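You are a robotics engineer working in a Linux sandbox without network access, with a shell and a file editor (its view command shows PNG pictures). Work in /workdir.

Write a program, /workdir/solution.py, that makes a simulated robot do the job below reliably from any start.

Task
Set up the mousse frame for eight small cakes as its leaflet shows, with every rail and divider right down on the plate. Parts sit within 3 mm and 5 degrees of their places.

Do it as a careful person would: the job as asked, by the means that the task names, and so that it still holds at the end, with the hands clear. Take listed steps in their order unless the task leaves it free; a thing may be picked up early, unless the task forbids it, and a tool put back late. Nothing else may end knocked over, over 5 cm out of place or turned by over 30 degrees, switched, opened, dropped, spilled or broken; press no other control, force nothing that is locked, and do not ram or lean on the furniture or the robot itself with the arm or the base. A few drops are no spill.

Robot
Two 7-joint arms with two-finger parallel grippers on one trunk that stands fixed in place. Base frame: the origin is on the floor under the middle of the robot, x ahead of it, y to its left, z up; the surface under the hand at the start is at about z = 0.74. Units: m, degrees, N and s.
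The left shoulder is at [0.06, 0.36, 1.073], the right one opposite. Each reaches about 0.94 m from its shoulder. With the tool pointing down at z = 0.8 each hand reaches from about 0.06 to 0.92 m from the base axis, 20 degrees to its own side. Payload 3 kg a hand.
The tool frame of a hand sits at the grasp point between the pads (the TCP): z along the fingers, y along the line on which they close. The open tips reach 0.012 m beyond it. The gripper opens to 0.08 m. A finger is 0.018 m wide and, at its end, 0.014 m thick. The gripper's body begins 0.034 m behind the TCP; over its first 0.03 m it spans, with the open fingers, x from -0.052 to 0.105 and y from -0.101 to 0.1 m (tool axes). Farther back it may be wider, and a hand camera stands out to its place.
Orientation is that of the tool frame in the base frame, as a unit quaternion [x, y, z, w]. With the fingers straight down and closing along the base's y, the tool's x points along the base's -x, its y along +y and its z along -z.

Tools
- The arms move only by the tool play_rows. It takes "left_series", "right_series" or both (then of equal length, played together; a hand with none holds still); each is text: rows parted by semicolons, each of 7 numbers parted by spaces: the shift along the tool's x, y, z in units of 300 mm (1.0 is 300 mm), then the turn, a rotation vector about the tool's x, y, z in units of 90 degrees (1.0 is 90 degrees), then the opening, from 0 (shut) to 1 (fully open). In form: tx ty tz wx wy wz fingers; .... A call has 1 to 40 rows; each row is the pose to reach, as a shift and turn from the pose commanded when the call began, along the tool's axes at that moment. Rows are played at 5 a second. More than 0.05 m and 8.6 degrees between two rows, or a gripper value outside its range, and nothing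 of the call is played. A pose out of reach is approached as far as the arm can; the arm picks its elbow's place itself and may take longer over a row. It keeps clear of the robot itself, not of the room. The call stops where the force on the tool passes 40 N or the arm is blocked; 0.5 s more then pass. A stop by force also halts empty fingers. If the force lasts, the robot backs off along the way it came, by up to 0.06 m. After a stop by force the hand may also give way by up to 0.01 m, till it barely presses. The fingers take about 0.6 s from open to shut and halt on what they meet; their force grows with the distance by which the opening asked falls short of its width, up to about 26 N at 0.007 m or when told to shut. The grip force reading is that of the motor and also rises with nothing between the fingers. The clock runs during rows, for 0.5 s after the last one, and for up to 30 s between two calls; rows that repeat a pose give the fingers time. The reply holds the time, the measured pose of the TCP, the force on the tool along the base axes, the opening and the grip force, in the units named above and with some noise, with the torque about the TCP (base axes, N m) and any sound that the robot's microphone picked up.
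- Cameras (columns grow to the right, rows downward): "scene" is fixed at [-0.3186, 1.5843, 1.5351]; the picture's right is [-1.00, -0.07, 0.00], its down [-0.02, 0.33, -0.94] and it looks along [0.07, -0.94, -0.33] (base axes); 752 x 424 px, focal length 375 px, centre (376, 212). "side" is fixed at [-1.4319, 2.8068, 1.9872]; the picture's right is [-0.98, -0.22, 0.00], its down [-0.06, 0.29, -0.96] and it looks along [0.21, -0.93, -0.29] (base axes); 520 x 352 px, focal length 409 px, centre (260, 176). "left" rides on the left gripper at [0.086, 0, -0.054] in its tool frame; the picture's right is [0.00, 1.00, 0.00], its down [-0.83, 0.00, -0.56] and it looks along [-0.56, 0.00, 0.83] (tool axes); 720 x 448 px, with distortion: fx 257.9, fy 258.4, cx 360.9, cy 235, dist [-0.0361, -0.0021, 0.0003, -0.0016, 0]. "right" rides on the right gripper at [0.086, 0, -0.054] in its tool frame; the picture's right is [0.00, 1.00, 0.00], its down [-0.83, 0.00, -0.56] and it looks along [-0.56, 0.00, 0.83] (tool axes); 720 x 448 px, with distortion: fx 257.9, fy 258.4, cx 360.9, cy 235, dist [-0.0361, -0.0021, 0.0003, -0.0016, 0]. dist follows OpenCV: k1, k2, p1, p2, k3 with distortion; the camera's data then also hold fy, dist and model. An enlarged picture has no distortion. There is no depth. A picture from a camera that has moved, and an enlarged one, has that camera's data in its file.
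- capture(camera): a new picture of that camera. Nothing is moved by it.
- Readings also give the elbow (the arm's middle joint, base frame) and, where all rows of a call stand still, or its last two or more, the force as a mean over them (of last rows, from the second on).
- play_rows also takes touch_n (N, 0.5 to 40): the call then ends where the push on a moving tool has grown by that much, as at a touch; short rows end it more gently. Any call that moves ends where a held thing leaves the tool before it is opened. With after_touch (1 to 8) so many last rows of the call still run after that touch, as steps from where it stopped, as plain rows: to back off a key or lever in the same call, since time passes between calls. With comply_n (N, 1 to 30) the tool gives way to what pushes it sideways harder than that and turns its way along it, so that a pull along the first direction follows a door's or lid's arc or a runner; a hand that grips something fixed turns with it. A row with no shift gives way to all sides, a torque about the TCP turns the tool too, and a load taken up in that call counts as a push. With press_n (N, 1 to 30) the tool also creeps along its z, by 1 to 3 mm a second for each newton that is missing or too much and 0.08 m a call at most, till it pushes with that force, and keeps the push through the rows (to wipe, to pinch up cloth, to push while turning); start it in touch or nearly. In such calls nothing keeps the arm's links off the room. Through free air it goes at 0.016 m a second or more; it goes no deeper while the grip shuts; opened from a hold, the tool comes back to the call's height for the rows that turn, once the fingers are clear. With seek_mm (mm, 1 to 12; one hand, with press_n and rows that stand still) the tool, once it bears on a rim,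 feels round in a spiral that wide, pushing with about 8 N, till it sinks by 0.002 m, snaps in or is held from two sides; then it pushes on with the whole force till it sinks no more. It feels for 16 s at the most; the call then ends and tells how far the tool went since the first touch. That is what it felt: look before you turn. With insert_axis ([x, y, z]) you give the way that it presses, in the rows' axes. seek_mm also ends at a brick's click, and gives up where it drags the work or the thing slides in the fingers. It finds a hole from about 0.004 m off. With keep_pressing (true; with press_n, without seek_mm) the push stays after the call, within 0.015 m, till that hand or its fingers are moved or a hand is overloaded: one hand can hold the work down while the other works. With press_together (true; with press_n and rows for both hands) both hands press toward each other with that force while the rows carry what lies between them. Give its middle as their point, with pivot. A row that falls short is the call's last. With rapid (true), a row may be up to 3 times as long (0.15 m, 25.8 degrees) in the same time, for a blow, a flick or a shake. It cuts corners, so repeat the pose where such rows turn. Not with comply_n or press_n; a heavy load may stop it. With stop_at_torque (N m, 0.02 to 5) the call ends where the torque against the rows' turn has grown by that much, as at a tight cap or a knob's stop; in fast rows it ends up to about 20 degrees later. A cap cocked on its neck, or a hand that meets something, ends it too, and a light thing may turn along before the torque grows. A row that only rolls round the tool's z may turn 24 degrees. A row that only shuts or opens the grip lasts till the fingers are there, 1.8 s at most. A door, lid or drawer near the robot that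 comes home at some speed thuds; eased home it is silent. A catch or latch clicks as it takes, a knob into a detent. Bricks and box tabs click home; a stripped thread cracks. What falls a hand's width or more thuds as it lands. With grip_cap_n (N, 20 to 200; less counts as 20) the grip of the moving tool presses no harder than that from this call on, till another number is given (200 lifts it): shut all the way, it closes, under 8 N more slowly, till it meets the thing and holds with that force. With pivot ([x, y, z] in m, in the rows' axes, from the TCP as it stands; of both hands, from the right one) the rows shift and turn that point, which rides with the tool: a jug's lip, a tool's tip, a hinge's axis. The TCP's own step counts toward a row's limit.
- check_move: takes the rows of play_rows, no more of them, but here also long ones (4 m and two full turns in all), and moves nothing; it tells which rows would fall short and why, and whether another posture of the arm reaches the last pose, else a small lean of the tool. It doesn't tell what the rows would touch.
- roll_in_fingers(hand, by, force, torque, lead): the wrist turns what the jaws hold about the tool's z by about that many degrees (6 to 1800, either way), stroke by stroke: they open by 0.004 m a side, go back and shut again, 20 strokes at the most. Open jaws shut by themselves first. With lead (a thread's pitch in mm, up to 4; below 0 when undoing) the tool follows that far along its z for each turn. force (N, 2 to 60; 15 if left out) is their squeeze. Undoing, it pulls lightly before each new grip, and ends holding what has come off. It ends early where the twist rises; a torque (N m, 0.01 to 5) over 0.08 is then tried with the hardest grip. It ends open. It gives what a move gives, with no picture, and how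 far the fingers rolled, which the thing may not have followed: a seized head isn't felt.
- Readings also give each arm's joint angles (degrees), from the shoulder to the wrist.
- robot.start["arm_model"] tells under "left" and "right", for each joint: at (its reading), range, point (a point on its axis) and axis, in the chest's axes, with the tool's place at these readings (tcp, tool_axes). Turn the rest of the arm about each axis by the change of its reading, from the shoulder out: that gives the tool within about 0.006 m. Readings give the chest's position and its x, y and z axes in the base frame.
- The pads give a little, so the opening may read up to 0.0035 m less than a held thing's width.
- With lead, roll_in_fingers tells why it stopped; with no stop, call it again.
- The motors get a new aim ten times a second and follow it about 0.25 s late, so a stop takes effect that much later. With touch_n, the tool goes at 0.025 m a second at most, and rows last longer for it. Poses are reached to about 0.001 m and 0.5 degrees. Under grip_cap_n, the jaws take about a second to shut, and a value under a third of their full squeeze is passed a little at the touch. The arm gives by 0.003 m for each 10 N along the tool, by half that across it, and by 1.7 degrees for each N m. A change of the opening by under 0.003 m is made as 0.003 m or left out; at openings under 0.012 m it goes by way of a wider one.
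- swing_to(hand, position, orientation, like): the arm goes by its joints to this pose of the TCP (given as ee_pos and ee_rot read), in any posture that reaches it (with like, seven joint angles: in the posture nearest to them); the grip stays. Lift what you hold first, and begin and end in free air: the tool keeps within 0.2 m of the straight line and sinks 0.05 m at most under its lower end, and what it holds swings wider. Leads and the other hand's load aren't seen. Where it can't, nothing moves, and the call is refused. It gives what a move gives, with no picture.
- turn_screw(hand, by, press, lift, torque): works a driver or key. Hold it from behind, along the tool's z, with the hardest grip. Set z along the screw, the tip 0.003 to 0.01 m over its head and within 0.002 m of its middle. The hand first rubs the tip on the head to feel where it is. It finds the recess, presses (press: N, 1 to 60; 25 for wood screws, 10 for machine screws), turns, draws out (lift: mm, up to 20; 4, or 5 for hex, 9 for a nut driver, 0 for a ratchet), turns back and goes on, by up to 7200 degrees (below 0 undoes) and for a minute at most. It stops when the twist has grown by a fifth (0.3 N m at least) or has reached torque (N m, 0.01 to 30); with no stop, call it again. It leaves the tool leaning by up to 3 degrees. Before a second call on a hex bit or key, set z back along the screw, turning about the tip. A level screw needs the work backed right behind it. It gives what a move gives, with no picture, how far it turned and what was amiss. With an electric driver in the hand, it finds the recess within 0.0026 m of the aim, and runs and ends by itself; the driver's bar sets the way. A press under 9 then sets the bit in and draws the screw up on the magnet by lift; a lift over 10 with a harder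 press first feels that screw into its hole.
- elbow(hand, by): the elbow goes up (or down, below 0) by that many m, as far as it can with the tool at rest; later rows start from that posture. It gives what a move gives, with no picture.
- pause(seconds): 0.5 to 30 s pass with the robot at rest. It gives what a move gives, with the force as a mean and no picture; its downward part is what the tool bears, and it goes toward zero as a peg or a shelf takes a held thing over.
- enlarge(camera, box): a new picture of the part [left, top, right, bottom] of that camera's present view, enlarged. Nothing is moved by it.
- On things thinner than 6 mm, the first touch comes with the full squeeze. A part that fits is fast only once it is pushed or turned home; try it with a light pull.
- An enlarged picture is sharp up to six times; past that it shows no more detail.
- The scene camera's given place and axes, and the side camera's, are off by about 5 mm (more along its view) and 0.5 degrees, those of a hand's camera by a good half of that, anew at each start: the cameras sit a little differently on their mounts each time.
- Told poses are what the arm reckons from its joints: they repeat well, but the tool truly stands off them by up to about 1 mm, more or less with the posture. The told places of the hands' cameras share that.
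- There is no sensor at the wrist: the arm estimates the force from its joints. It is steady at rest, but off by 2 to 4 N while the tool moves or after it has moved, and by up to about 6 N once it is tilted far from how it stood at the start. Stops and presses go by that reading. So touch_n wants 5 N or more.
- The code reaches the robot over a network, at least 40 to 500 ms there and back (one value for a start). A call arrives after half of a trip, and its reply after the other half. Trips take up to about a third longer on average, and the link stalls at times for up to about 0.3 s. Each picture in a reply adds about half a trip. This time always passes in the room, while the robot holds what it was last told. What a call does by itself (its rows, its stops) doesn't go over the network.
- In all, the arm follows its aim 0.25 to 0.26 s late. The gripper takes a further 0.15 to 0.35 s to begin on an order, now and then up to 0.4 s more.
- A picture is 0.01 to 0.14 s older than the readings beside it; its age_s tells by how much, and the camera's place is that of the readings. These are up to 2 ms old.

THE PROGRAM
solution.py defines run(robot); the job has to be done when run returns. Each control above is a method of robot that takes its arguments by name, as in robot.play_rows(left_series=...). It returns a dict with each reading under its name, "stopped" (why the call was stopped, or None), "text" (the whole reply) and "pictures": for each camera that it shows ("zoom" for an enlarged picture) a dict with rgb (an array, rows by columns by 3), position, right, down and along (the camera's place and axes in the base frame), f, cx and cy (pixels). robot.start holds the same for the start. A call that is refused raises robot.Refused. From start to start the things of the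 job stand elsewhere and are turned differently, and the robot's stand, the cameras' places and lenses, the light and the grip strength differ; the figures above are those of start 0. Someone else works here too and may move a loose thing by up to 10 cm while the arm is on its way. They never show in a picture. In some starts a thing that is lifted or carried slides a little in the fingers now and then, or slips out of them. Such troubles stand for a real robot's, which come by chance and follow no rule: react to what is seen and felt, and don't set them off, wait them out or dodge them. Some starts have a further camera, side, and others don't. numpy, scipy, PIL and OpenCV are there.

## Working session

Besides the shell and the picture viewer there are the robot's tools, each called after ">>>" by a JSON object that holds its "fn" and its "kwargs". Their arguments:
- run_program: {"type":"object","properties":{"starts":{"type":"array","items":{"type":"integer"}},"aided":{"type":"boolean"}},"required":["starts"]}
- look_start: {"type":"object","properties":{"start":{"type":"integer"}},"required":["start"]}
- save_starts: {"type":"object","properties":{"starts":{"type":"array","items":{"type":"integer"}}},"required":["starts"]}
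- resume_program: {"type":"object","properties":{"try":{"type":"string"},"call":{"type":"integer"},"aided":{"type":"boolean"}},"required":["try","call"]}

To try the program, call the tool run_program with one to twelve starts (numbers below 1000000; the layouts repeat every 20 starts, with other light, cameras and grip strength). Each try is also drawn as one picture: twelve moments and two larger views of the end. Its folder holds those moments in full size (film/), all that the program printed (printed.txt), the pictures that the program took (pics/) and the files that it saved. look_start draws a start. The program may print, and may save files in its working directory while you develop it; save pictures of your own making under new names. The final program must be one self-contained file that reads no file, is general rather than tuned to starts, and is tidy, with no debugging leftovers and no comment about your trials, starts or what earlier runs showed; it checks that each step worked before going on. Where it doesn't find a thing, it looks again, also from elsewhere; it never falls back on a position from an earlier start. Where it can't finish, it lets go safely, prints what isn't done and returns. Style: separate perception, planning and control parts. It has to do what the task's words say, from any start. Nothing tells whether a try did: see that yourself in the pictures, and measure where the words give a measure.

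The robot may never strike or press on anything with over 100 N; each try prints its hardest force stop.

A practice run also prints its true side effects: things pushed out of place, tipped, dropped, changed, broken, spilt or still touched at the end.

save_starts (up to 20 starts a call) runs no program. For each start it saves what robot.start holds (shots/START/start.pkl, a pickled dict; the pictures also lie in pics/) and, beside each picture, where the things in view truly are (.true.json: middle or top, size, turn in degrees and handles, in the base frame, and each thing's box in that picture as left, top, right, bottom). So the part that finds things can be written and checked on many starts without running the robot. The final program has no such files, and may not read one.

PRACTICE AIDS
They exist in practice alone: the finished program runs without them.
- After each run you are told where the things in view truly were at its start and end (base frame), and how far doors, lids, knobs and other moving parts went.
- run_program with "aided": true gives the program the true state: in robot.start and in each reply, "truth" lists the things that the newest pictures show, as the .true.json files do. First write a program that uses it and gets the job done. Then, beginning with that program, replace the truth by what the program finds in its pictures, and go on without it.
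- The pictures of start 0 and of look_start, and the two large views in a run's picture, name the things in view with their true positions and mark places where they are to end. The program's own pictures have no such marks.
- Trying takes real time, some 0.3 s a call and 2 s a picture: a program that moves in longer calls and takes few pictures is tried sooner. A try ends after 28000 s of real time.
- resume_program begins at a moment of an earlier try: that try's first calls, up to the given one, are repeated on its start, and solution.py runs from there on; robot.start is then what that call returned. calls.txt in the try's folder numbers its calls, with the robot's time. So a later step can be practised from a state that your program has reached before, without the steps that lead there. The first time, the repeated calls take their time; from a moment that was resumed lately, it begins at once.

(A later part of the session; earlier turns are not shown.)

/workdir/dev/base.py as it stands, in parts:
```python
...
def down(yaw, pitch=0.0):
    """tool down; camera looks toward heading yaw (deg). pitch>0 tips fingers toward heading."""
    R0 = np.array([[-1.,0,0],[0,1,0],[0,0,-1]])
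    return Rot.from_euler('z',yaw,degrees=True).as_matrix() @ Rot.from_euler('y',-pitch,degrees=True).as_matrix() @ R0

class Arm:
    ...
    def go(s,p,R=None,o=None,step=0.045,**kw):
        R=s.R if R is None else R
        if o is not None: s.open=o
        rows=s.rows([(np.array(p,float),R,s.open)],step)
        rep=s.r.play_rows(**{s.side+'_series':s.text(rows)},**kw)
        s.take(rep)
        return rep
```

View /workdir/dev/a.png

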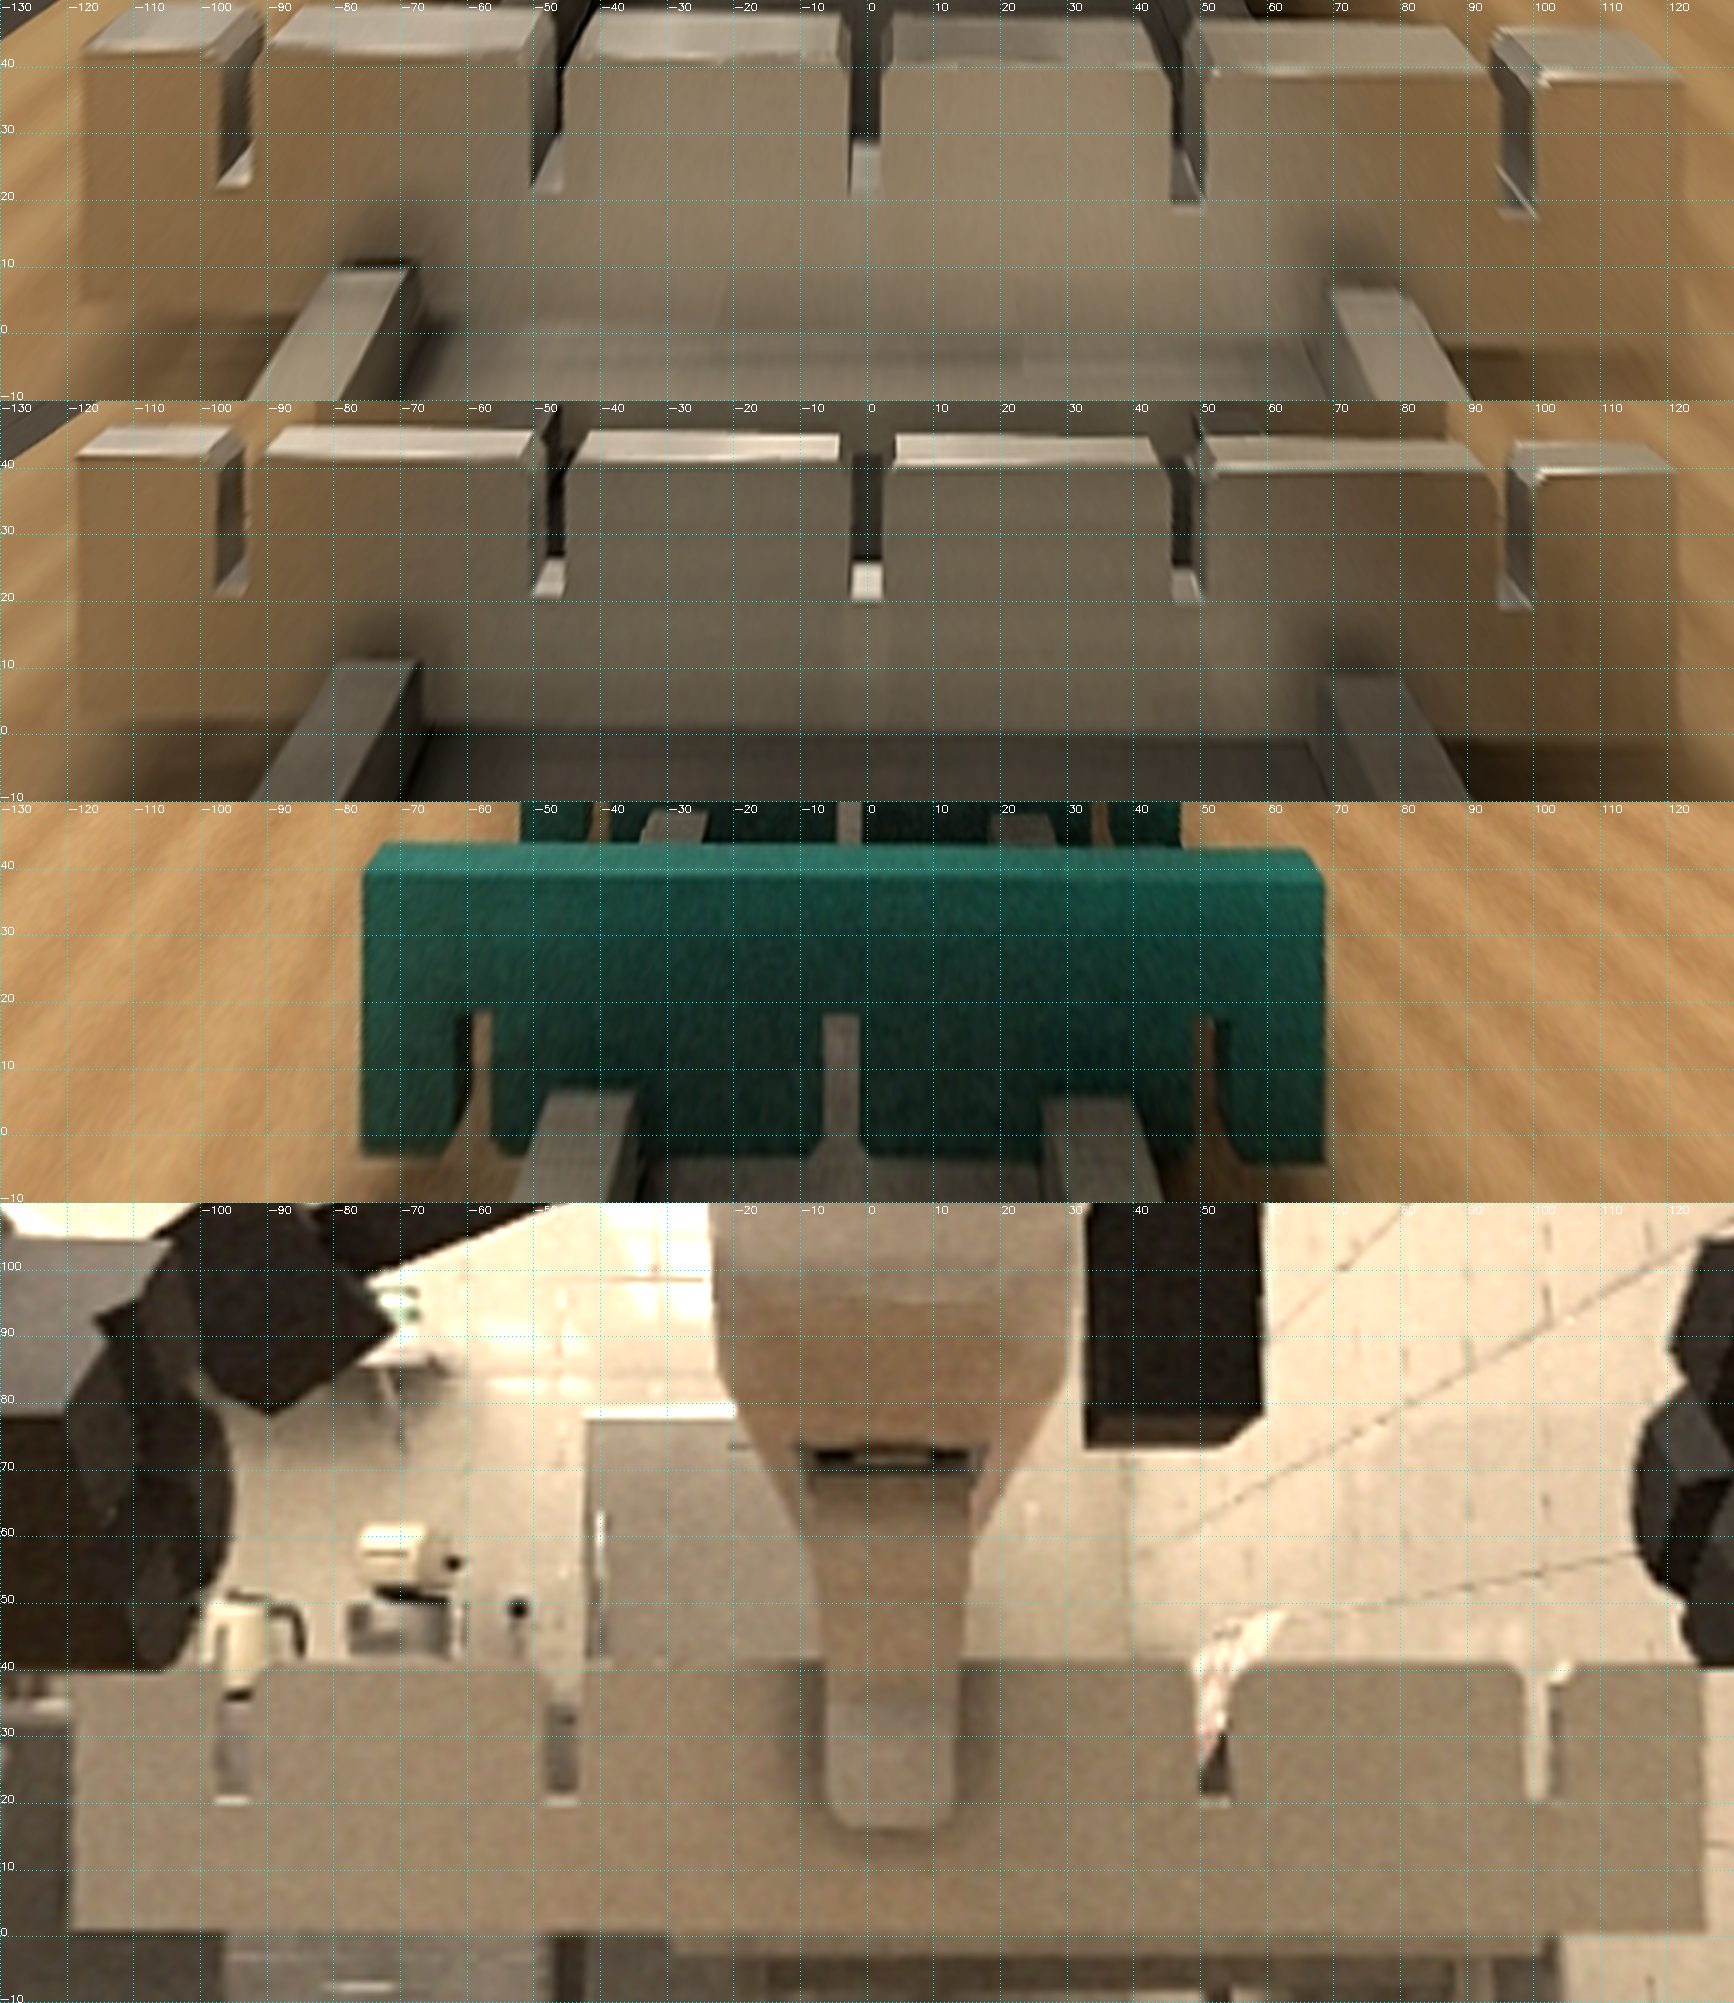

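```bash
cd /workdir && df -h . | tail -1 && cat > dev/rec.py <<'EOF'

class Recorder:
    """Development only: logs every call."""
    def __init__(s, robot):
        import pickle
        s._r=robot; s.start=robot.start; s.Refused=robot.Refused; s._f=open('log.pkl','wb'); s._p=pickle; s.n=0
        s._dump('start',{},robot.start)
    def _dump(s,name,kw,rep):
        rep=dict(rep); pics={}
        for c,p in rep.get('pictures',{}).items():
            if c in ('scene','side'): continue
            p=dict(p); p['rgb']=cv2.imencode('.png',np.ascontiguousarray(p['rgb']))[1]; pics[c]=p
        rep['pictures']=pics
        s._p.dump((s.n,name,kw,rep,getattr(s,'tag',None)),s._f); s._f.flush()
    def __getattr__(s,name):
        if name=='tag': raise AttributeError(name)
        f=getattr(s._r,name)
        def call(**kw):
            rep=f(**kw); s.n+=1; s._dump(name,kw,rep); return rep
        return call
EOF
cat dev/base.py dev/rec.py > solution.py && cat >> solution.py <<'EOF'

def wrap(a): return (a+90)%180-90
def run(robot):
    robot=Recorder(robot)
    L=Arm(robot,'left'); R=Arm(robot,'right')
    st={}
    def cap(a,tag):
        robot.tag=tag
        rep=robot.capture(camera=a.side); st['t']=rep['truth']; robot.tag=None
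        return rep['truth']
    def get(name,near=None):
        c=[t for t in st['t'] if name in t['name']]
        if near is not None: c.sort(key=lambda t:np.linalg.norm(np.array(t['centre'])-near))
        return c
    def hd(y): return np.array([np.cos(np.radians(y)),np.sin(np.radians(y)),0])
    def say(a,tag):
        r=a.rep; s=a.side
        extra=[l for l in r['text'].split('\n') if not l.startswith(('left','right','chest','time'))]
        print('  ',robot.n,tag,r['time_s'],r[s+'_ee_pos'],r[s+'_wrist_force'],r[s+'_finger_gap'],r['stopped'],extra)
    def inhand(a,name,tag):
        t=get(name,a.p)[0]
        print('    ',tag,'in hand',(a.R.T@(np.array(t['centre'])-a.p)*1000).round(1),t['yaw'],t['tilt'],t['foot_top_z'])
        return t
    st['t']=robot.start['truth']
    pl=get('plate')[0]; print('plate',pl)
    todo=[('rail',0,0),('rail',0,.052),('rail',0,-.052),('divider',0,0),('divider',.048,0),('divider',-.048,0),('divider',.096,0),('divider',-.096,0)]
    last={n:get(n) for n in ('rail','divider')}
    R.go([0.45,-0.35,1.02],down(0,-25)); cap(R,'survey')
    if get('divider'): last['divider']=get('divider')
    L.go([0.5,0.2,1.02],down(0,-25)); cap(L,'survey')
    for name,px,py in todo:
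        a=L if name=='rail' else R
        if name=='divider' and px==0: L.go([0.4,0.42,1.0],down(0))
        off=0 if name=='rail' else 0.026
        dep=0.011 if abs(px)<.09 else 0.005
        t=last[name][0]
        print(name,px,py)
        for k in range(3):
            y=wrap(t['yaw']); c=np.array(t['centre'])-hd(y)*off
            a.go([c[0],c[1],0.87],down(y),o=0.27); cap(a,'pick '+name)
            last[name]=[q for q in get(name) if np.linalg.norm(np.array(q['centre'])-np.array(pl['centre']))>0.12] or last[name]
            t2=min(last[name],key=lambda q:np.linalg.norm(np.array(q['centre'])-np.array(t['centre'])))
            if t2['centre']==t['centre']: break
            print('   moved',t,t2); t=t2
        last[name].remove(t2)
        a.go([c[0],c[1],0.81],down(y)); cap(a,'low '+name)
        a.go([c[0],c[1],0.786-dep],down(y),touch_n=8); say(a,'down')
        a.go(a.p,o=0.0); say(a,'grip')
        a.go([c[0],c[1],0.86],down(y)); say(a,'lift'); cap(a,'held '+name); inhand(a,name,'lifted')
        for k in range(4):
            Y=wrap(pl['yaw']); y=Y if name=='rail' else wrap(Y+90)
            g=np.array(pl['centre'])+hd(Y)*px+hd(Y+90)*py
            c=g-hd(y)*off
            a.go([c[0],c[1],0.86],down(y)); say(a,'over'); cap(a,'over '+name)
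            p2=get('plate')[0] if get('plate') else pl
            if p2['centre']==pl['centre']: break
            print('   plate moved',p2); pl=p2
        t=inhand(a,name,'over')
        if a.rep[a.side+'_finger_gap']<0.002: print('LOST'); return
        g[2]=0.769
        hov=0.028 if name=='rail' else 0.046
        d=g-np.array(t['centre'])
        a.go(a.p+d+[0,0,hov],down(y)); say(a,'hover'); cap(a,'hover '+name); t=inhand(a,name,'hover')
        p2=get('plate')[0]
        if p2['centre']!=pl['centre']: print('   plate differs',p2)
        d=g-np.array(t['centre'])
        a.go(a.p+d-[0,0,0.001],down(y),touch_n=10,step=0.005); say(a,'insert'); cap(a,'in '+name); inhand(a,name,'in')
        a.go(a.p,o=0.2); a.go([a.p[0],a.p[1],0.87]); say(a,'up'); cap(a,'after '+name)
        t=get(name,g)[0]; pl=get('plate')[0]; print('   result',(np.array(t['centre'])-g).round(4),t['yaw'],t['tilt'],'plate',pl['centre'],pl['yaw'])
    R.go([0.45,-0.2,1.0],down(0)); cap(R,'end')
EOF
```

```text
/dev/vda        252G  1.5G   80G   2% /
```

>>> {"fn": "run_program", "kwargs": {"starts": [0,1,2,3], "aided": true}}

```text
start 0: the program ran to its end; ended at 162 s after 149 calls; force stops 0; side effects: none; picture: runs/004_start0/film.png
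truly, at the start (base frame, m): mousse frame plate middle [0.575, 0.051, 0.754], turned -155.0 degrees; long silver rail middle [0.535, 0.354, 0.766], turned -9.0 degrees; long silver rail middle [0.529, 0.319, 0.766], turned -9.0 degrees; long silver rail middle [0.524, 0.283, 0.766], turned -9.0 degrees; teal divider middle [0.638, -0.156, 0.766], turned 16.0 degrees; teal divider middle [0.648, -0.191, 0.766], turned 16.0 degrees; teal divider middle [0.658, -0.225, 0.766], turned 16.0 degrees; teal divider middle [0.668, -0.26, 0.766], turned 16.0 degrees; teal divider middle [0.678, -0.294, 0.766], turned 16.0 degrees; short drying rack middle [0.658, -0.225, 0.749], turned -74.0 degrees; blue bridge bar middle [0.575, -0.48, 0.744], turned -90.0 degrees; strainer disc middle [0.46, -0.5, 0.752], turned -90.0 degrees; long drying rack middle [0.529, 0.319, 0.749], turned -99.0 degrees; frame leaflet middle [0.86, 0.136, 0.873], turned -85.0 degrees; red knob middle [0.64, -0.5, 0.754], turned 90.0 degrees
truly, at the end (base frame, m): mousse frame plate middle [0.575, 0.051, 0.754], turned -155.0 degrees; long silver rail middle [0.575, 0.051, 0.769], turned 25.0 degrees; long silver rail middle [0.553, 0.098, 0.769], turned 25.0 degrees; long silver rail middle [0.597, 0.004, 0.769], turned 25.0 degrees; teal divider middle [0.575, 0.051, 0.769], turned -65.0 degrees; teal divider middle [0.619, 0.071, 0.769], turned -65.0 degrees; teal divider middle [0.532, 0.03, 0.769], turned -65.0 degrees; teal divider middle [0.662, 0.092, 0.769], turned -65.0 degrees; teal divider middle [0.488, 0.01, 0.769], turned -65.0 degrees; long drying rack middle [0.529, 0.319, 0.749], turned -99.0 degrees; short drying rack middle [0.659, -0.228, 0.749], turned -74.0 degrees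; strainer disc middle [0.46, -0.5, 0.752], turned -90.0 degrees; blue bridge bar middle [0.575, -0.48, 0.744], turned -90.0 degrees; red knob middle [0.64, -0.5, 0.754], turned 90.0 degrees
.749, 0.79]
   108 up 117.3 [0.5205, 0.0553, 0.8682] [-0.9, 0.8, -0.5] 0.0157 None []
   result [0.0005 0.0003 0.    ] -65.0 0 plate [0.575, 0.051, 0.754] -155.0
divider 0.096 0
   moved {'name': 'teal divider', 'centre': [0.668, -0.26, 0.766], 'size': [0.136, 0.004, 0.04], 'yaw': 16.0, 'tilt': 0, 'foot_top_z': [0.746, 0.786]} {'name': 'teal divider', 'centre': [0.668, -0.261, 0.766], 'size': [0.136, 0.004, 0.04], 'yaw': 16.0, 'tilt': 0, 'foot_top_z': [0.746, 0.786]}
   116 down 125.3 [0.6436, -0.2687, 0.7811] [-2.1, -0.8, -0.9] 0.0217 None []
   117 grip 126.6 [0.6433, -0.2688, 0.7805] [-1.5, -0.2, -1.9] 0.0035 None []
   118 lift 127.8 [0.6429, -0.2682, 0.8607] [-1.7, -1.4, -0.1] 0.0035 None []
     lifted in hand [-25.8  -1.   14.8] 16.0 0 [0.826, 0.866]
   120 over 131.0 [0.6528, 0.1152, 0.8574] [-2.2, -1.7, -1.5] 0.0035 None []
     over in hand [-27.    0.8  14.5] -65.0 0 [0.823, 0.864]
   122 hover 132.3 [0.65, 0.116, 0.8307] [-1.9, 0.9, 1.6] 0.0035 None []
     hover in hand [-26.8   0.8  14.6] -65.0 0 [0.796, 0.836]
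   124 insert 135.3 [0.6504, 0.116, 0.7834] [-1.2, 1.6, 2.2] 0.0035 None []
     in in hand [-26.7   0.5  14.4] -65.0 0 [0.749, 0.789]
   127 up 138.0 [0.6498, 0.1162, 0.8706] [-1.3, -0.2, -0.1] 0.0157 None []
   result [-0.      0.0004  0.    ] -65.0 0 plate [0.575, 0.051, 0.754] -155.0
divider -0.096 0
   moved {'name': 'teal divider', 'centre': [0.678, -0.295, 0.766], 'size': [0.136, 0.004, 0.04], 'yaw': 16.0, 'tilt': 0, 'foot_top_z': [0.746, 0.786]} {'name': 'teal divider', 'centre': [0.678, -0.297, 0.766], 'size': [0.136, 0.004, 0.04], 'yaw': 16.0, 'tilt': 0, 'foot_top_z': [0.746, 0.786]}
   135 down 145.9 [0.6526, -0.3047, 0.7809] [-0.9, 0.6, -0.5] 0.0215 None []
   136 grip 147.2 [0.6526, -0.3046, 0.7809] [-1.1, 0.5, -0.4] 0.0035 None []
   137 lift 148.4 [0.6529, -0.3038, 0.8606] [0.3, -1.4, 0.4] 0.0035 None []
     lifted in hand [-27.   -0.6  15.6] 16.0 0 [0.825, 0.865]
   139 over 151.8 [0.4758, 0.034, 0.8577] [-2.2, -2.5, -0.2] 0.0035 None []
     over in hand [-26.9   0.8  16.7] -64.0 2 [0.819, 0.864]
   141 hover 153.0 [0.4769, 0.0345, 0.8322] [-2.1, 0.3, -0.4] 0.0035 None []
     hover in hand [-27.2   0.7  16.3] -65.0 2 [0.793, 0.838]
   143 insert 156.0 [0.4761, 0.0345, 0.7857] [1.3, -3.5, 1.2] 0.0035 None []
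     in in hand [-27.1   0.4  15.8] -65.0 1 [0.749, 0.791]
   146 up 159.1 [0.4757, 0.0335, 0.8679] [-1.8, -0.1, -1.2] 0.0165 None []
   result [ 0.     -0.0004  0.    ] -65.0 0 plate [0.575, 0.051, 0.754] -155.0

start 1: the program ran to its end; ended at 161 s after 147 calls; force stops 0; side effects: none; picture: runs/004_start1/film.png
truly, at the start (base frame, m): mousse frame plate middle [0.435, 0.083, 0.754], turned 5.0 degrees; long silver rail middle [0.368, 0.322, 0.766], turned 25.0 degrees; long silver rail middle [0.383, 0.29, 0.766], turned 25.0 degrees; long silver rail middle [0.399, 0.257, 0.766], turned 25.0 degrees; teal divider middle [0.508, -0.075, 0.766], turned 36.0 degrees; teal divider middle [0.53, -0.104, 0.766], turned 36.0 degrees; teal divider middle [0.551, -0.132, 0.766], turned 36.0 degrees; teal divider middle [0.572, -0.161, 0.766], turned 36.0 degrees; teal divider middle [0.594, -0.19, 0.766], turned 36.0 degrees; short drying rack middle [0.551, -0.132, 0.749], turned -54.0 degrees; long drying rack middle [0.383, 0.29, 0.749], turned -65.0 degrees; blue bridge bar middle [0.475, -0.43, 0.744], turned -90.0 degrees; red knob middle [0.54, -0.45, 0.754], turned 90.0 degrees; frame leaflet middle [0.793, 0.076, 0.873], turned -95.0 degrees; strainer disc middle [0.36, -0.45, 0.752], turned -90.0 degrees
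truly, at the end (base frame, m): mousse frame plate middle [0.435, 0.083, 0.754], turned 5.0 degrees; long silver rail middle [0.435, 0.083, 0.769], turned 5.0 degrees; long silver rail middle [0.431, 0.135, 0.769], turned 5.0 degrees; long silver rail middle [0.439, 0.031, 0.769], turned 5.0 degrees; teal divider middle [0.435, 0.083, 0.769], turned -85.0 degrees; teal divider middle [0.483, 0.087, 0.769], turned -85.0 degrees; teal divider middle [0.387, 0.079, 0.769], turned -85.0 degrees; teal divider middle [0.531, 0.091, 0.769], turned -85.0 degrees; teal divider middle [0.339, 0.075, 0.769], turned -85.0 degrees; short drying rack middle [0.551, -0.132, 0.749], turned -54.0 degrees; long drying rack middle [0.383, 0.29, 0.749], turned -65.0 degrees; blue bridge bar middle [0.475, -0.43, 0.744], turned -90.0 degrees; red knob middle [0.54, -0.45, 0.754], turned 90.0 degrees; strainer disc middle [0.36, -0.45, 0.752], turned -90.0 degrees
[]
     over in hand [-25.4  -0.4   9.4] -85.0 0 [0.831, 0.872]
   103 hover 110.5 [0.386, 0.1041, 0.8246] [1.1, 1.0, 0.0] 0.0036 None []
     hover in hand [-26.2  -0.2   9.6] -85.0 0 [0.795, 0.836]
   105 insert 113.3 [0.3854, 0.1045, 0.7781] [-0.3, 1.2, 0.7] 0.0036 None []
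     in in hand [-25.5  -0.6   9.1] -85.0 0 [0.749, 0.789]
   108 up 116.1 [0.385, 0.1051, 0.8701] [0.1, 2.5, 0.1] 0.0156 None []
   result [-0.0002  0.0002  0.    ] -85.0 0 plate [0.435, 0.083, 0.754] 5.0
divider 0.096 0
   114 down 123.5 [0.5507, -0.1769, 0.78] [0.8, 0.3, 0.6] 0.0216 None []
   115 grip 124.8 [0.5507, -0.1768, 0.7802] [0.7, 0.2, 0.9] 0.0036 None []
   116 lift 125.9 [0.5505, -0.1759, 0.8601] [0.6, 0.1, -0.9] 0.0036 None []
     lifted in hand [-27.6  -0.3  14.1] 36.0 0 [0.826, 0.866]
   118 over 130.0 [0.527, 0.1175, 0.8603] [0.0, -0.4, -0.3] 0.0036 None []
     over in hand [-25.6  -0.5  14.3] -84.0 0 [0.826, 0.866]
   120 hover 131.2 [0.5296, 0.1159, 0.8294] [0.2, 1.9, 0.9] 0.0036 None []
     hover in hand [-25.9  -0.9  14.4] -85.0 0 [0.795, 0.835]
   122 insert 134.1 [0.5287, 0.1175, 0.7832] [-0.3, -0.5, 2.5] 0.0036 None []
     in in hand [-25.6   0.2  14.3] -85.0 0 [0.749, 0.789]
   125 up 136.5 [0.5282, 0.1181, 0.8699] [1.2, 1.1, -0.9] 0.0156 None []
   result [0.0004 0.0006 0.    ] -85.0 0 plate [0.435, 0.083, 0.754] 5.0
divider -0.096 0
   moved {'name': 'teal divider', 'centre': [0.594, -0.19, 0.766], 'size': [0.136, 0.004, 0.04], 'yaw': 36.0, 'tilt': 0, 'foot_top_z': [0.746, 0.786]} {'name': 'teal divider', 'centre': [0.593, -0.19, 0.766], 'size': [0.136, 0.004, 0.04], 'yaw': 36.0, 'tilt': 0, 'foot_top_z': [0.746, 0.786]}
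   133 down 145.0 [0.5719, -0.2056, 0.781] [-0.3, 1.6, -0.4] 0.0216 None []
   134 grip 146.1 [0.5719, -0.2057, 0.7811] [-0.3, 1.5, -0.4] 0.0032 None []
   135 lift 147.2 [0.5722, -0.2057, 0.8594] [1.2, 0.3, 0.1] 0.0032 None []
     lifted in hand [-26.1   0.4  14.3] 36.0 0 [0.825, 0.865]
   137 over 151.3 [0.338, 0.1015, 0.8584] [-0.3, 0.3, -0.7] 0.0032 None []
     over in hand [-25.6  -0.4  15.3] -85.0 0 [0.823, 0.864]
   139 hover 152.4 [0.3369, 0.1003, 0.8308] [-0.9, 1.9, -0.6] 0.0032 None []
     hover in hand [-26.3  -0.2  14.9] -85.0 0 [0.795, 0.836]
   141 insert 155.3 [0.3372, 0.1011, 0.784] [0.0, 0.6, 1.5] 0.0032 None []
     in in hand [-26.2  -0.4  15. ] -85.0 0 [0.749, 0.789]
   144 up 157.9 [0.3379, 0.1001, 0.8704] [0.5, -0.2, -0.3] 0.0164 None []
   result [-0.0004  0.0004  0.    ] -85.0 0 plate [0.435, 0.083, 0.754] 5.0

start 2: the program ran to its end; ended at 152 s after 149 calls; force stops 0; side effects: none; picture: runs/004_start2/film.png
truly, at the start (base frame, m): mousse frame plate middle [0.465, 0.077, 0.754], turned -27.0 degrees; long silver rail middle [0.526, 0.373, 0.766], turned -21.0 degrees; long silver rail middle [0.513, 0.339, 0.766], turned -21.0 degrees; long silver rail middle [0.5, 0.306, 0.766], turned -21.0 degrees; teal divider middle [0.411, -0.097, 0.766], turned 1.0 degrees; teal divider middle [0.412, -0.133, 0.766], turned 1.0 degrees; teal divider middle [0.413, -0.169, 0.766], turned 1.0 degrees; teal divider middle [0.414, -0.205, 0.766], turned 1.0 degrees; teal divider middle [0.415, -0.241, 0.766], turned 1.0 degrees; short drying rack middle [0.413, -0.169, 0.749], turned -89.0 degrees; long drying rack middle [0.513, 0.339, 0.749], turned -111.0 degrees; red knob middle [0.54, -0.5, 0.754], turned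 90.0 degrees; blue bridge bar middle [0.475, -0.48, 0.744], turned -90.0 degrees; frame leaflet middle [0.776, -0.017, 0.873], turned -83.0 degrees; strainer disc middle [0.36, -0.5, 0.752], turned -90.0 degrees
truly, at the end (base frame, m): mousse frame plate middle [0.465, 0.077, 0.754], turned -27.0 degrees; long silver rail middle [0.465, 0.077, 0.769], turned -27.0 degrees; long silver rail middle [0.489, 0.124, 0.769], turned -27.0 degrees; long silver rail middle [0.442, 0.03, 0.769], turned -27.0 degrees; teal divider middle [0.465, 0.077, 0.769], turned 63.0 degrees; teal divider middle [0.508, 0.055, 0.769], turned 63.0 degrees; teal divider middle [0.422, 0.099, 0.769], turned 63.0 degrees; teal divider middle [0.551, 0.033, 0.769], turned 64.0 degrees; teal divider middle [0.38, 0.12, 0.769], turned 63.0 degrees; short drying rack middle [0.413, -0.167, 0.749], turned -89.0 degrees; long drying rack middle [0.513, 0.341, 0.749], turned -111.0 degrees; blue bridge bar middle [0.475, -0.48, 0.744], turned -90.0 degrees; red knob middle [0.54, -0.5, 0.754], turned 90.0 degrees; strainer disc middle [0.36, -0.5, 0.752], turned -90.0 degrees; frame leaflet middle [0.776, -0.017, 0.873], turned -83.0 degrees
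   over in hand [-26.4   0.8   8.7] 64.0 0 [0.83, 0.87]
   105 hover 107.4 [0.4107, 0.0742, 0.824] [0.5, 0.3, -0.6] 0.0038 None []
     hover in hand [-27.2   1.3   8.9] 63.0 0 [0.795, 0.835]
   107 insert 110.3 [0.4114, 0.0743, 0.7775] [0.5, -2.4, 4.3] 0.0038 None []
     in in hand [-26.8   1.7   8.5] 63.0 0 [0.749, 0.789]
   110 up 113.1 [0.4111, 0.0742, 0.8699] [-0.2, -0.1, 0.1] 0.0157 None []
   result [-0.0002  0.0002  0.    ] 63.0 0 plate [0.465, 0.077, 0.754] -27.0
divider 0.096 0
   moved {'name': 'teal divider', 'centre': [0.414, -0.204, 0.766], 'size': [0.136, 0.004, 0.04], 'yaw': 1.0, 'tilt': 0, 'foot_top_z': [0.746, 0.786]} {'name': 'teal divider', 'centre': [0.414, -0.203, 0.766], 'size': [0.136, 0.004, 0.04], 'yaw': 1.0, 'tilt': 0, 'foot_top_z': [0.746, 0.786]}
   118 down 120.1 [0.3881, -0.2039, 0.7802] [-0.1, 0.4, 1.0] 0.0218 None []
   119 grip 121.2 [0.3881, -0.204, 0.7801] [-0.2, 0.1, 0.9] 0.0038 None []
   120 lift 122.2 [0.3885, -0.2037, 0.8603] [0.8, -0.5, -1.1] 0.0038 None []
     lifted in hand [-25.5   1.2  14.4] 1.0 0 [0.826, 0.866]
   122 over 124.8 [0.5386, 0.0115, 0.8586] [0.0, -1.7, -0.8] 0.0038 None []
     over in hand [-26.6   1.7  13.6] 63.0 0 [0.825, 0.865]
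   124 hover 125.9 [0.5399, 0.0084, 0.8295] [0.4, -0.5, -0.1] 0.0038 None []
     hover in hand [-27.    1.4  14.5] 63.0 0 [0.795, 0.835]
   126 insert 128.7 [0.5399, 0.0088, 0.7826] [-0.8, 0.6, 0.0] 0.0038 None []
     in in hand [-26.6   1.1  13.6] 63.0 0 [0.749, 0.789]
   129 up 131.5 [0.5387, 0.0082, 0.8698] [0.4, -0.6, -2.0] 0.0157 None []
   result [ 0.0005 -0.0004  0.    ] 64.0 0 plate [0.465, 0.077, 0.754] -27.0
divider -0.096 0
   135 down 137.8 [0.3893, -0.2394, 0.7808] [-0.1, 1.5, 0.7] 0.0218 None []
   136 grip 139.0 [0.3893, -0.2394, 0.7809] [-0.1, 1.1, 0.6] 0.0035 None []
   137 lift 140.3 [0.3886, -0.2399, 0.8597] [0.1, -0.4, -1.6] 0.0035 None []
     lifted in hand [-25.4   0.5  14.8] 1.0 0 [0.824, 0.865]
   139 over 142.8 [0.3672, 0.098, 0.8605] [0.2, -1.0, -0.3] 0.0035 None []
     over in hand [-26.3   1.2  13.5] 63.0 1 [0.826, 0.867]
   141 hover 143.9 [0.3688, 0.0963, 0.8291] [-0.4, 0.0, 0.9] 0.0035 None []
     hover in hand [-26.1   0.8  14.2] 63.0 1 [0.794, 0.836]
   143 insert 146.8 [0.369, 0.0964, 0.7833] [0.8, -1.6, 2.1] 0.0035 None []
     in in hand [-26.1   1.   14.1] 63.0 0 [0.749, 0.789]
   146 up 149.4 [0.3687, 0.0965, 0.8694] [0.5, -1.1, -0.6] 0.0154 None []
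   result [ 0.0005 -0.0006  0.    ] 63.0 0 plate [0.465, 0.077, 0.754] -27.0

start 3: the program ran to its end; ended at 211 s after 145 calls; force stops 0; side effects: none; picture: runs/004_start3/film.png
truly, at the start (base frame, m): mousse frame plate middle [0.496, 0.049, 0.754], turned -172.0 degrees; long silver rail middle [0.466, 0.274, 0.766], turned 5.0 degrees; long silver rail middle [0.469, 0.238, 0.766], turned 5.0 degrees; long silver rail middle [0.473, 0.203, 0.766], turned 5.0 degrees; teal divider middle [0.512, -0.113, 0.766], turned 26.0 degrees; teal divider middle [0.528, -0.145, 0.766], turned 26.0 degrees; teal divider middle [0.543, -0.177, 0.766], turned 26.0 degrees; teal divider middle [0.559, -0.21, 0.766], turned 26.0 degrees; teal divider middle [0.575, -0.242, 0.766], turned 26.0 degrees; long drying rack middle [0.469, 0.238, 0.749], turned -85.0 degrees; short drying rack middle [0.543, -0.177, 0.749], turned -64.0 degrees; blue bridge bar middle [0.525, -0.48, 0.744], turned -90.0 degrees; red knob middle [0.59, -0.5, 0.754], turned 90.0 degrees; strainer disc middle [0.41, -0.5, 0.752], turned -90.0 degrees; frame leaflet middle [0.789, 0.115, 0.873], turned -92.0 degrees; glaze depositor middle [0.455, -0.69, 0.842], turned -90.0 degrees
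truly, at the end (base frame, m): mousse frame plate middle [0.496, 0.049, 0.754], turned -172.0 degrees; long silver rail middle [0.496, 0.049, 0.769], turned 8.0 degrees; long silver rail middle [0.489, 0.101, 0.769], turned 8.0 degrees; long silver rail middle [0.504, -0.002, 0.769], turned 8.0 degrees; teal divider middle [0.496, 0.049, 0.769], turned -82.0 degrees; teal divider middle [0.544, 0.056, 0.769], turned -82.0 degrees; teal divider middle [0.449, 0.042, 0.769], turned -82.0 degrees; teal divider middle [0.588, 0.085, 0.789], turned -82.0 degrees; teal divider middle [0.401, 0.036, 0.769], turned -82.0 degrees; short drying rack middle [0.544, -0.178, 0.749], turned -64.0 degrees; long drying rack middle [0.469, 0.238, 0.749], turned -85.0 degrees; blue bridge bar middle [0.525, -0.48, 0.744], turned -90.0 degrees; strainer disc middle [0.41, -0.5, 0.752], turned -90.0 degrees; red knob middle [0.59, -0.5, 0.754], turned 90.0 degrees
'name': 'teal divider', 'centre': [0.56, -0.21, 0.766], 'size': [0.136, 0.004, 0.04], 'yaw': 26.0, 'tilt': 0, 'foot_top_z': [0.746, 0.786]}
   114 down 164.1 [0.5375, -0.2219, 0.7809] [-1.5, 0.5, 2.9] 0.0215 None []
   115 grip 165.7 [0.5374, -0.2218, 0.7809] [-1.4, 0.7, 2.9] 0.0033 None []
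   116 lift 167.1 [0.5371, -0.2213, 0.8592] [-0.7, -0.4, 0.4] 0.003 None []
     lifted in hand [-12.6   0.1  44.1] 26.0 38 [0.757, 0.872]
   118 over 171.4 [0.588, 0.0881, 0.8617] [-1.0, 0.6, 2.1] 0.003 None []
     over in hand [-17.5  -0.   41.6] -82.0 29 [0.769, 0.871]
   120 hover 173.4 [0.5889, 0.0809, 0.8581] [-0.1, 4.4, 3.4] 0.003 None []
     hover in hand [-17.4  -0.1  41. ] -82.0 30 [0.766, 0.868]
   122 insert 175.9 [0.5876, 0.0846, 0.8509] [0.3, 2.4, 2.9] 0.003 stopped in row 4 (right hand): the force on the tool changed by as much as was asked; the commanded pose now lies on the row's line, as far along as the tool got ["stopped in row 4 (right hand): the force on the tool changed by as much as was asked; the commanded pose now lies on the row's line, as far along as the tool got"]
     in in hand [-17.4   0.1  41.7] -82.0 30 [0.758, 0.861]
   125 up 179.7 [0.5885, 0.0839, 0.8699] [-0.6, -0.4, 1.2] 0.0159 None []
   result [-0.0031  0.0226  0.02  ] -82.0 0 plate [0.496, 0.049, 0.754] -172.0
divider -0.096 0
   131 down 188.9 [0.551, -0.2546, 0.7804] [-0.8, -0.2, 3.0] 0.0218 None []
   132 grip 190.5 [0.5509, -0.2535, 0.7807] [-1.2, -0.3, 3.1] 0.0033 None []
   133 lift 191.8 [0.5523, -0.2549, 0.8597] [-1.0, 0.2, 1.0] 0.0033 None []
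     lifted in hand [-27.   -1.   14.6] 26.0 1 [0.825, 0.865]
   135 over 196.3 [0.3958, 0.0614, 0.8604] [-0.5, 0.1, 1.4] 0.0033 None []
     over in hand [-27.8   0.   14.3] -82.0 1 [0.825, 0.866]
   137 hover 198.3 [0.397, 0.0624, 0.8297] [-0.6, 0.8, 1.9] 0.0033 None []
     hover in hand [-27.6  -0.5  14.6] -82.0 1 [0.795, 0.835]
   139 insert 202.3 [0.3977, 0.0626, 0.7836] [-1.3, -0.1, 2.9] 0.0033 stopped in row 10 (right hand): the force on the tool changed by as much as was asked; the commanded pose now lies on the row's line, as far along as the tool got ["stopped in row 10 (right hand): the force on the tool changed by as much as was asked; the commanded pose now lies on the row's line, as far along as the tool got"]
     in in hand [-26.8  -0.4  14.6] -82.0 1 [0.749, 0.789]
   142 up 205.8 [0.3977, 0.0636, 0.8701] [0.0, 0.1, 0.9] 0.0163 None []
   result [0.0001 0.0004 0.    ] -82.0 0 plate [0.496, 0.049, 0.754] -172.0
```

```bash
cd /workdir && for s in 0 1 2 3; do echo == $s; grep -E "^(rail|divider)|lifted|over in|LOST|plate (moved|differs)" runs/004_start$s/printed.txt | sed 's/in hand//; s/  */ /g' | paste -sd' ' | sed 's/ \(rail\|divider\)/\n\1/g'; done; ls runs/004_start3 | head; grep -E "grip|insert" runs/004_start3/printed.txt | cut -c1-120
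```

```text
== 0
rail 0 0  lifted [-0.1 -0.4 8.6] -9.0 0 [0.831, 0.871]  over [1.3 0. 9.7] 25.0 0 [0.831, 0.872]  hover [-0.4 0.3 9.4] 25.0 0 [0.777, 0.817]
rail 0 0.052  lifted [-0.7 0. 8.7] -9.0 0 [0.83, 0.872]  over [-0. -1.2 9. ] 25.0 0 [0.831, 0.871]  hover [0.2 0.8 9. ] 24.0 0 [0.776, 0.817]
rail 0 -0.052  lifted [-0.5 -0.8 7.6] -9.0 0 [0.831, 0.872]  over [ 0.8 -0.1 7.7] 25.0 0 [0.832, 0.873]  hover [-0.1 -0.2 8. ] 25.0 1 [0.776, 0.817]
divider 0 0  lifted [-26.1 -0.8 8.4] 16.0 0 [0.831, 0.872]  over [-32.8 -0.2 40. ] -65.0 34 [0.769, 0.877]  hover [-35.8 0.3 37.1] -65.0 29 [0.769, 0.869]
divider 0.048 0  lifted [-26.2 -0.4 7.9] 16.0 0 [0.831, 0.872]  over [-26.5 0.5 9. ] -65.0 0 [0.831, 0.871]  hover [-26.1 -0. 8.5] -65.0 0 [0.795, 0.836]
divider -0.048 0  lifted [-27.4 -0.2 7.5] 16.0 1 [0.831, 0.873]  over [-26.3 0.6 7.7] -65.0 1 [0.829, 0.872]  hover [-27.6 -0.4 8. ] -65.0 0 [0.794, 0.835]
divider 0.096 0  lifted [-25.8 -1. 14.8] 16.0 0 [0.826, 0.866]  over [-27. 0.8 14.5] -65.0 0 [0.823, 0.864]  hover [-26.8 0.8 14.6] -65.0 0 [0.796, 0.836]
divider -0.096 0  lifted [-27. -0.6 15.6] 16.0 0 [0.825, 0.865]  over [-26.9 0.8 16.7] -64.0 2 [0.819, 0.864]  hover [-27.2 0.7 16.3] -65.0 2 [0.793, 0.838]
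== 1
rail 0 0  lifted [0.6 0.3 9.3] 25.0 0 [0.829, 0.871]  over [ 0.5 0.1 10.1] 5.0 0 [0.831, 0.872]  hover [ 1.1 0.6 10.2] 5.0 0 [0.777, 0.817]
rail 0 0.052  lifted [-0.9 -0.5 9.4] 25.0 0 [0.831, 0.871]  over [0.2 0.5 8.7] 5.0 0 [0.83, 0.871]  hover [0.4 0.3 9.7] 5.0 0 [0.777, 0.818]
rail 0 -0.052  lifted [ 0.5 -0.1 8.7] 25.0 0 [0.831, 0.872]  over [0.1 0.7 9.3] 5.0 0 [0.831, 0.872]  hover [ 0. -0.5 8.6] 5.0 0 [0.778, 0.818]
divider 0 0  lifted [-25.9 -0. 8.4] 36.0 0 [0.832, 0.872]  over [-26.3 -0.3 8.9] -84.0 0 [0.831, 0.872]  hover [-25.6 -0.4 8.8] -85.0 0 [0.795, 0.836]
divider 0.048 0  lifted [-26.6 0.5 9.5] 36.0 0 [0.83, 0.87]  over [-25.7 -0.3 9.8] -85.0 0 [0.83, 0.871]  hover [-26.4 -0.9 10.3] -85.0 0 [0.795, 0.836]
divider -0.048 0  lifted [-25.9 0.5 8.8] 36.0 0 [0.831, 0.871]  over [-25.4 -0.4 9.4] -85.0 0 [0.831, 0.872]  hover [-26.2 -0.2 9.6] -85.0 0 [0.795, 0.836]
divider 0.096 0  lifted [-27.6 -0.3 14.1] 36.0 0 [0.826, 0.866]  over [-25.6 -0.5 14.3] -84.0 0 [0.826, 0.866]  hover [-25.9 -0.9 14.4] -85.0 0 [0.795, 0.835]
divider -0.096 0  lifted [-26.1 0.4 14.3] 36.0 0 [0.825, 0.865]  over [-25.6 -0.4 15.3] -85.0 0 [0.823, 0.864]  hover [-26.3 -0.2 14.9] -85.0 0 [0.795, 0.836]
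== 2
rail 0 0  lifted [ 0.6 -0.2 9.2] -21.0 0 [0.83, 0.871]  over [-0.2 0.1 9.8] -27.0 0 [0.831, 0.872]  hover [0.6 0.3 9.3] -27.0 0 [0.777, 0.817]
rail 0 0.052  lifted [ 0.4 -0.5 7.9] -21.0 1 [0.831, 0.873]  over [ 1.2 -0.7 8.6] -27.0 0 [0.83, 0.872]  hover [1.3 0.1 8.4] -27.0 0 [0.777, 0.818]
rail 0 -0.052  lifted [0.8 0.1 9.6] -21.0 0 [0.831, 0.871]  over [ 0.1 -0.8 9.1] -27.0 0 [0.828, 0.87]  hover [0.4 0.5 9.5] -27.0 0 [0.777, 0.817]
divider 0 0  lifted [-26.1 1.1 8. ] 1.0 0 [0.832, 0.872]  over [-27.7 0.8 7.6] 63.0 0 [0.832, 0.872]  hover [-26.5 1.5 8.6] 63.0 0 [0.795, 0.835]
divider 0.048 0  lifted [-25.9 0.7 8.7] 1.0 0 [0.831, 0.871]  over [-27.7 0.8 8.5] 63.0 1 [0.831, 0.872]  hover [-27.4 1.4 9.1] 63.0 0 [0.795, 0.835]
divider -0.048 0  lifted [-25.2 1.3 9.3] 1.0 0 [0.831, 0.871]  over [-26.4 0.8 8.7] 64.0 0 [0.83, 0.87]  hover [-27.2 1.3 8.9] 63.0 0 [0.795, 0.835]
divider 0.096 0  lifted [-25.5 1.2 14.4] 1.0 0 [0.826, 0.866]  over [-26.6 1.7 13.6] 63.0 0 [0.825, 0.865]  hover [-27. 1.4 14.5] 63.0 0 [0.795, 0.835]
divider -0.096 0  lifted [-25.4 0.5 14.8] 1.0 0 [0.824, 0.865]  over [-26.3 1.2 13.5] 63.0 1 [0.826, 0.867]  hover [-26.1 0.8 14.2] 63.0 1 [0.794, 0.836]
== 3
rail 0 0  lifted [-0.1 -0.5 8.5] 5.0 0 [0.831, 0.872]  over [0.2 1.1 8. ] 8.0 0 [0.831, 0.872]  hover [ 0.8 -0.4 8.8] 8.0 0 [0.776, 0.817]
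rail 0 0.052  lifted [-0.6 -0.1 8.2] 5.0 1 [0.83, 0.872]  over [-0.9 0.4 8.9] 8.0 0 [0.832, 0.872]  hover [-0.9 0.4 8.9] 8.0 1 [0.776, 0.818]
rail 0 -0.052  lifted [-0.7 -0.3 8.3] 5.0 0 [0.831, 0.871]  over [-0.5 0.8 8.9] 8.0 0 [0.832, 0.872]  hover [-0.8 -0.2 9.2] 8.0 0 [0.777, 0.817]
divider 0 0  lifted [-26.9 -0.3 9.1] 26.0 0 [0.83, 0.87]  over [-27.1 -0.4 9.3] -82.0 0 [0.83, 0.871]  hover [-26.9 -0.4 9.4] -82.0 0 [0.795, 0.835]
divider 0.048 0  lifted [-26.1 0.3 7.7] 26.0 0 [0.83, 0.871]  over [-25.9 -0.4 8.2] -82.0 0 [0.833, 0.873]  hover [-26.2 -0.4 9.3] -82.0 0 [0.795, 0.836]
divider -0.048 0  lifted [-25.6 -0.4 8.1] 26.0 0 [0.832, 0.872]  over [-26.5 0.3 9. ] -82.0 0 [0.831, 0.872]  hover [-27. 0.4 8.8] -82.0 0 [0.796, 0.837]
divider 0.096 0  lifted [-12.6 0.1 44.1] 26.0 38 [0.757, 0.872]  over [-17.5 -0. 41.6] -82.0 29 [0.769, 0.871]  hover [-17.4 -0.1 41. ] -82.0 30 [0.766, 0.868]
divider -0.096 0  lifted [-27. -1. 14.6] 26.0 1 [0.825, 0.865]  over [-27.8 0. 14.3] -82.0 1 [0.825, 0.866]  hover [-27.6 -0.5 14.6] -82.0 1 [0.795, 0.835]
calls.txt
film
film.png
log.pkl
pics
printed.txt
solution.py
   10 grip 14.1 [0.4661, 0.2737, 0.7745] [-0.5, 1.6, 0.7] 0.0041 None []
   17 insert 23.3 [0.4965, 0.0492, 0.7772] [-1.1, -1.2, 0.3] 0.0041 None []
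   27 grip 36.5 [0.4686, 0.238, 0.7752] [0.5, -0.4, 0.8] 0.0041 None []
   34 insert 45.2 [0.4883, 0.1003, 0.7781] [-0.6, 0.1, 3.8] 0.0041 None []
   44 grip 58.1 [0.4724, 0.2018, 0.775] [-2.6, -0.2, 1.2] 0.0041 None []
   51 insert 67.6 [0.5027, -0.0027, 0.7778] [2.5, 0.4, 1.0] 0.0041 None []
   62 grip 84.2 [0.4884, -0.1251, 0.7756] [-0.9, 0.4, 2.1] 0.0037 None []
   69 insert 95.5 [0.4926, 0.0759, 0.7784] [-0.8, -0.1, 3.6] 0.0037 None []
   79 grip 110.5 [0.5049, -0.1562, 0.7746] [-0.3, -0.1, 2.2] 0.0037 None []
   86 insert 122.1 [0.54, 0.0815, 0.7776] [-0.2, 1.3, 1.2] 0.0037 stopped in row 10 (right hand): the force on the tool 
   96 grip 137.1 [0.5205, -0.1898, 0.7742] [-0.1, 0.3, 1.5] 0.0037 None []
   103 insert 148.9 [0.4454, 0.0685, 0.7774] [-0.5, -0.2, 2.5] 0.0037 stopped in row 10 (right hand): the force on the t
   115 grip 165.7 [0.5374, -0.2218, 0.7809] [-1.4, 0.7, 2.9] 0.0033 None []
   122 insert 175.9 [0.5876, 0.0846, 0.8509] [0.3, 2.4, 2.9] 0.003 stopped in row 4 (right hand): the force on the tool 
   132 grip 190.5 [0.5509, -0.2535, 0.7807] [-1.2, -0.3, 3.1] 0.0033 None []
   139 insert 202.3 [0.3977, 0.0626, 0.7836] [-1.3, -0.1, 2.9] 0.0033 stopped in row 10 (right hand): the force on the t
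```

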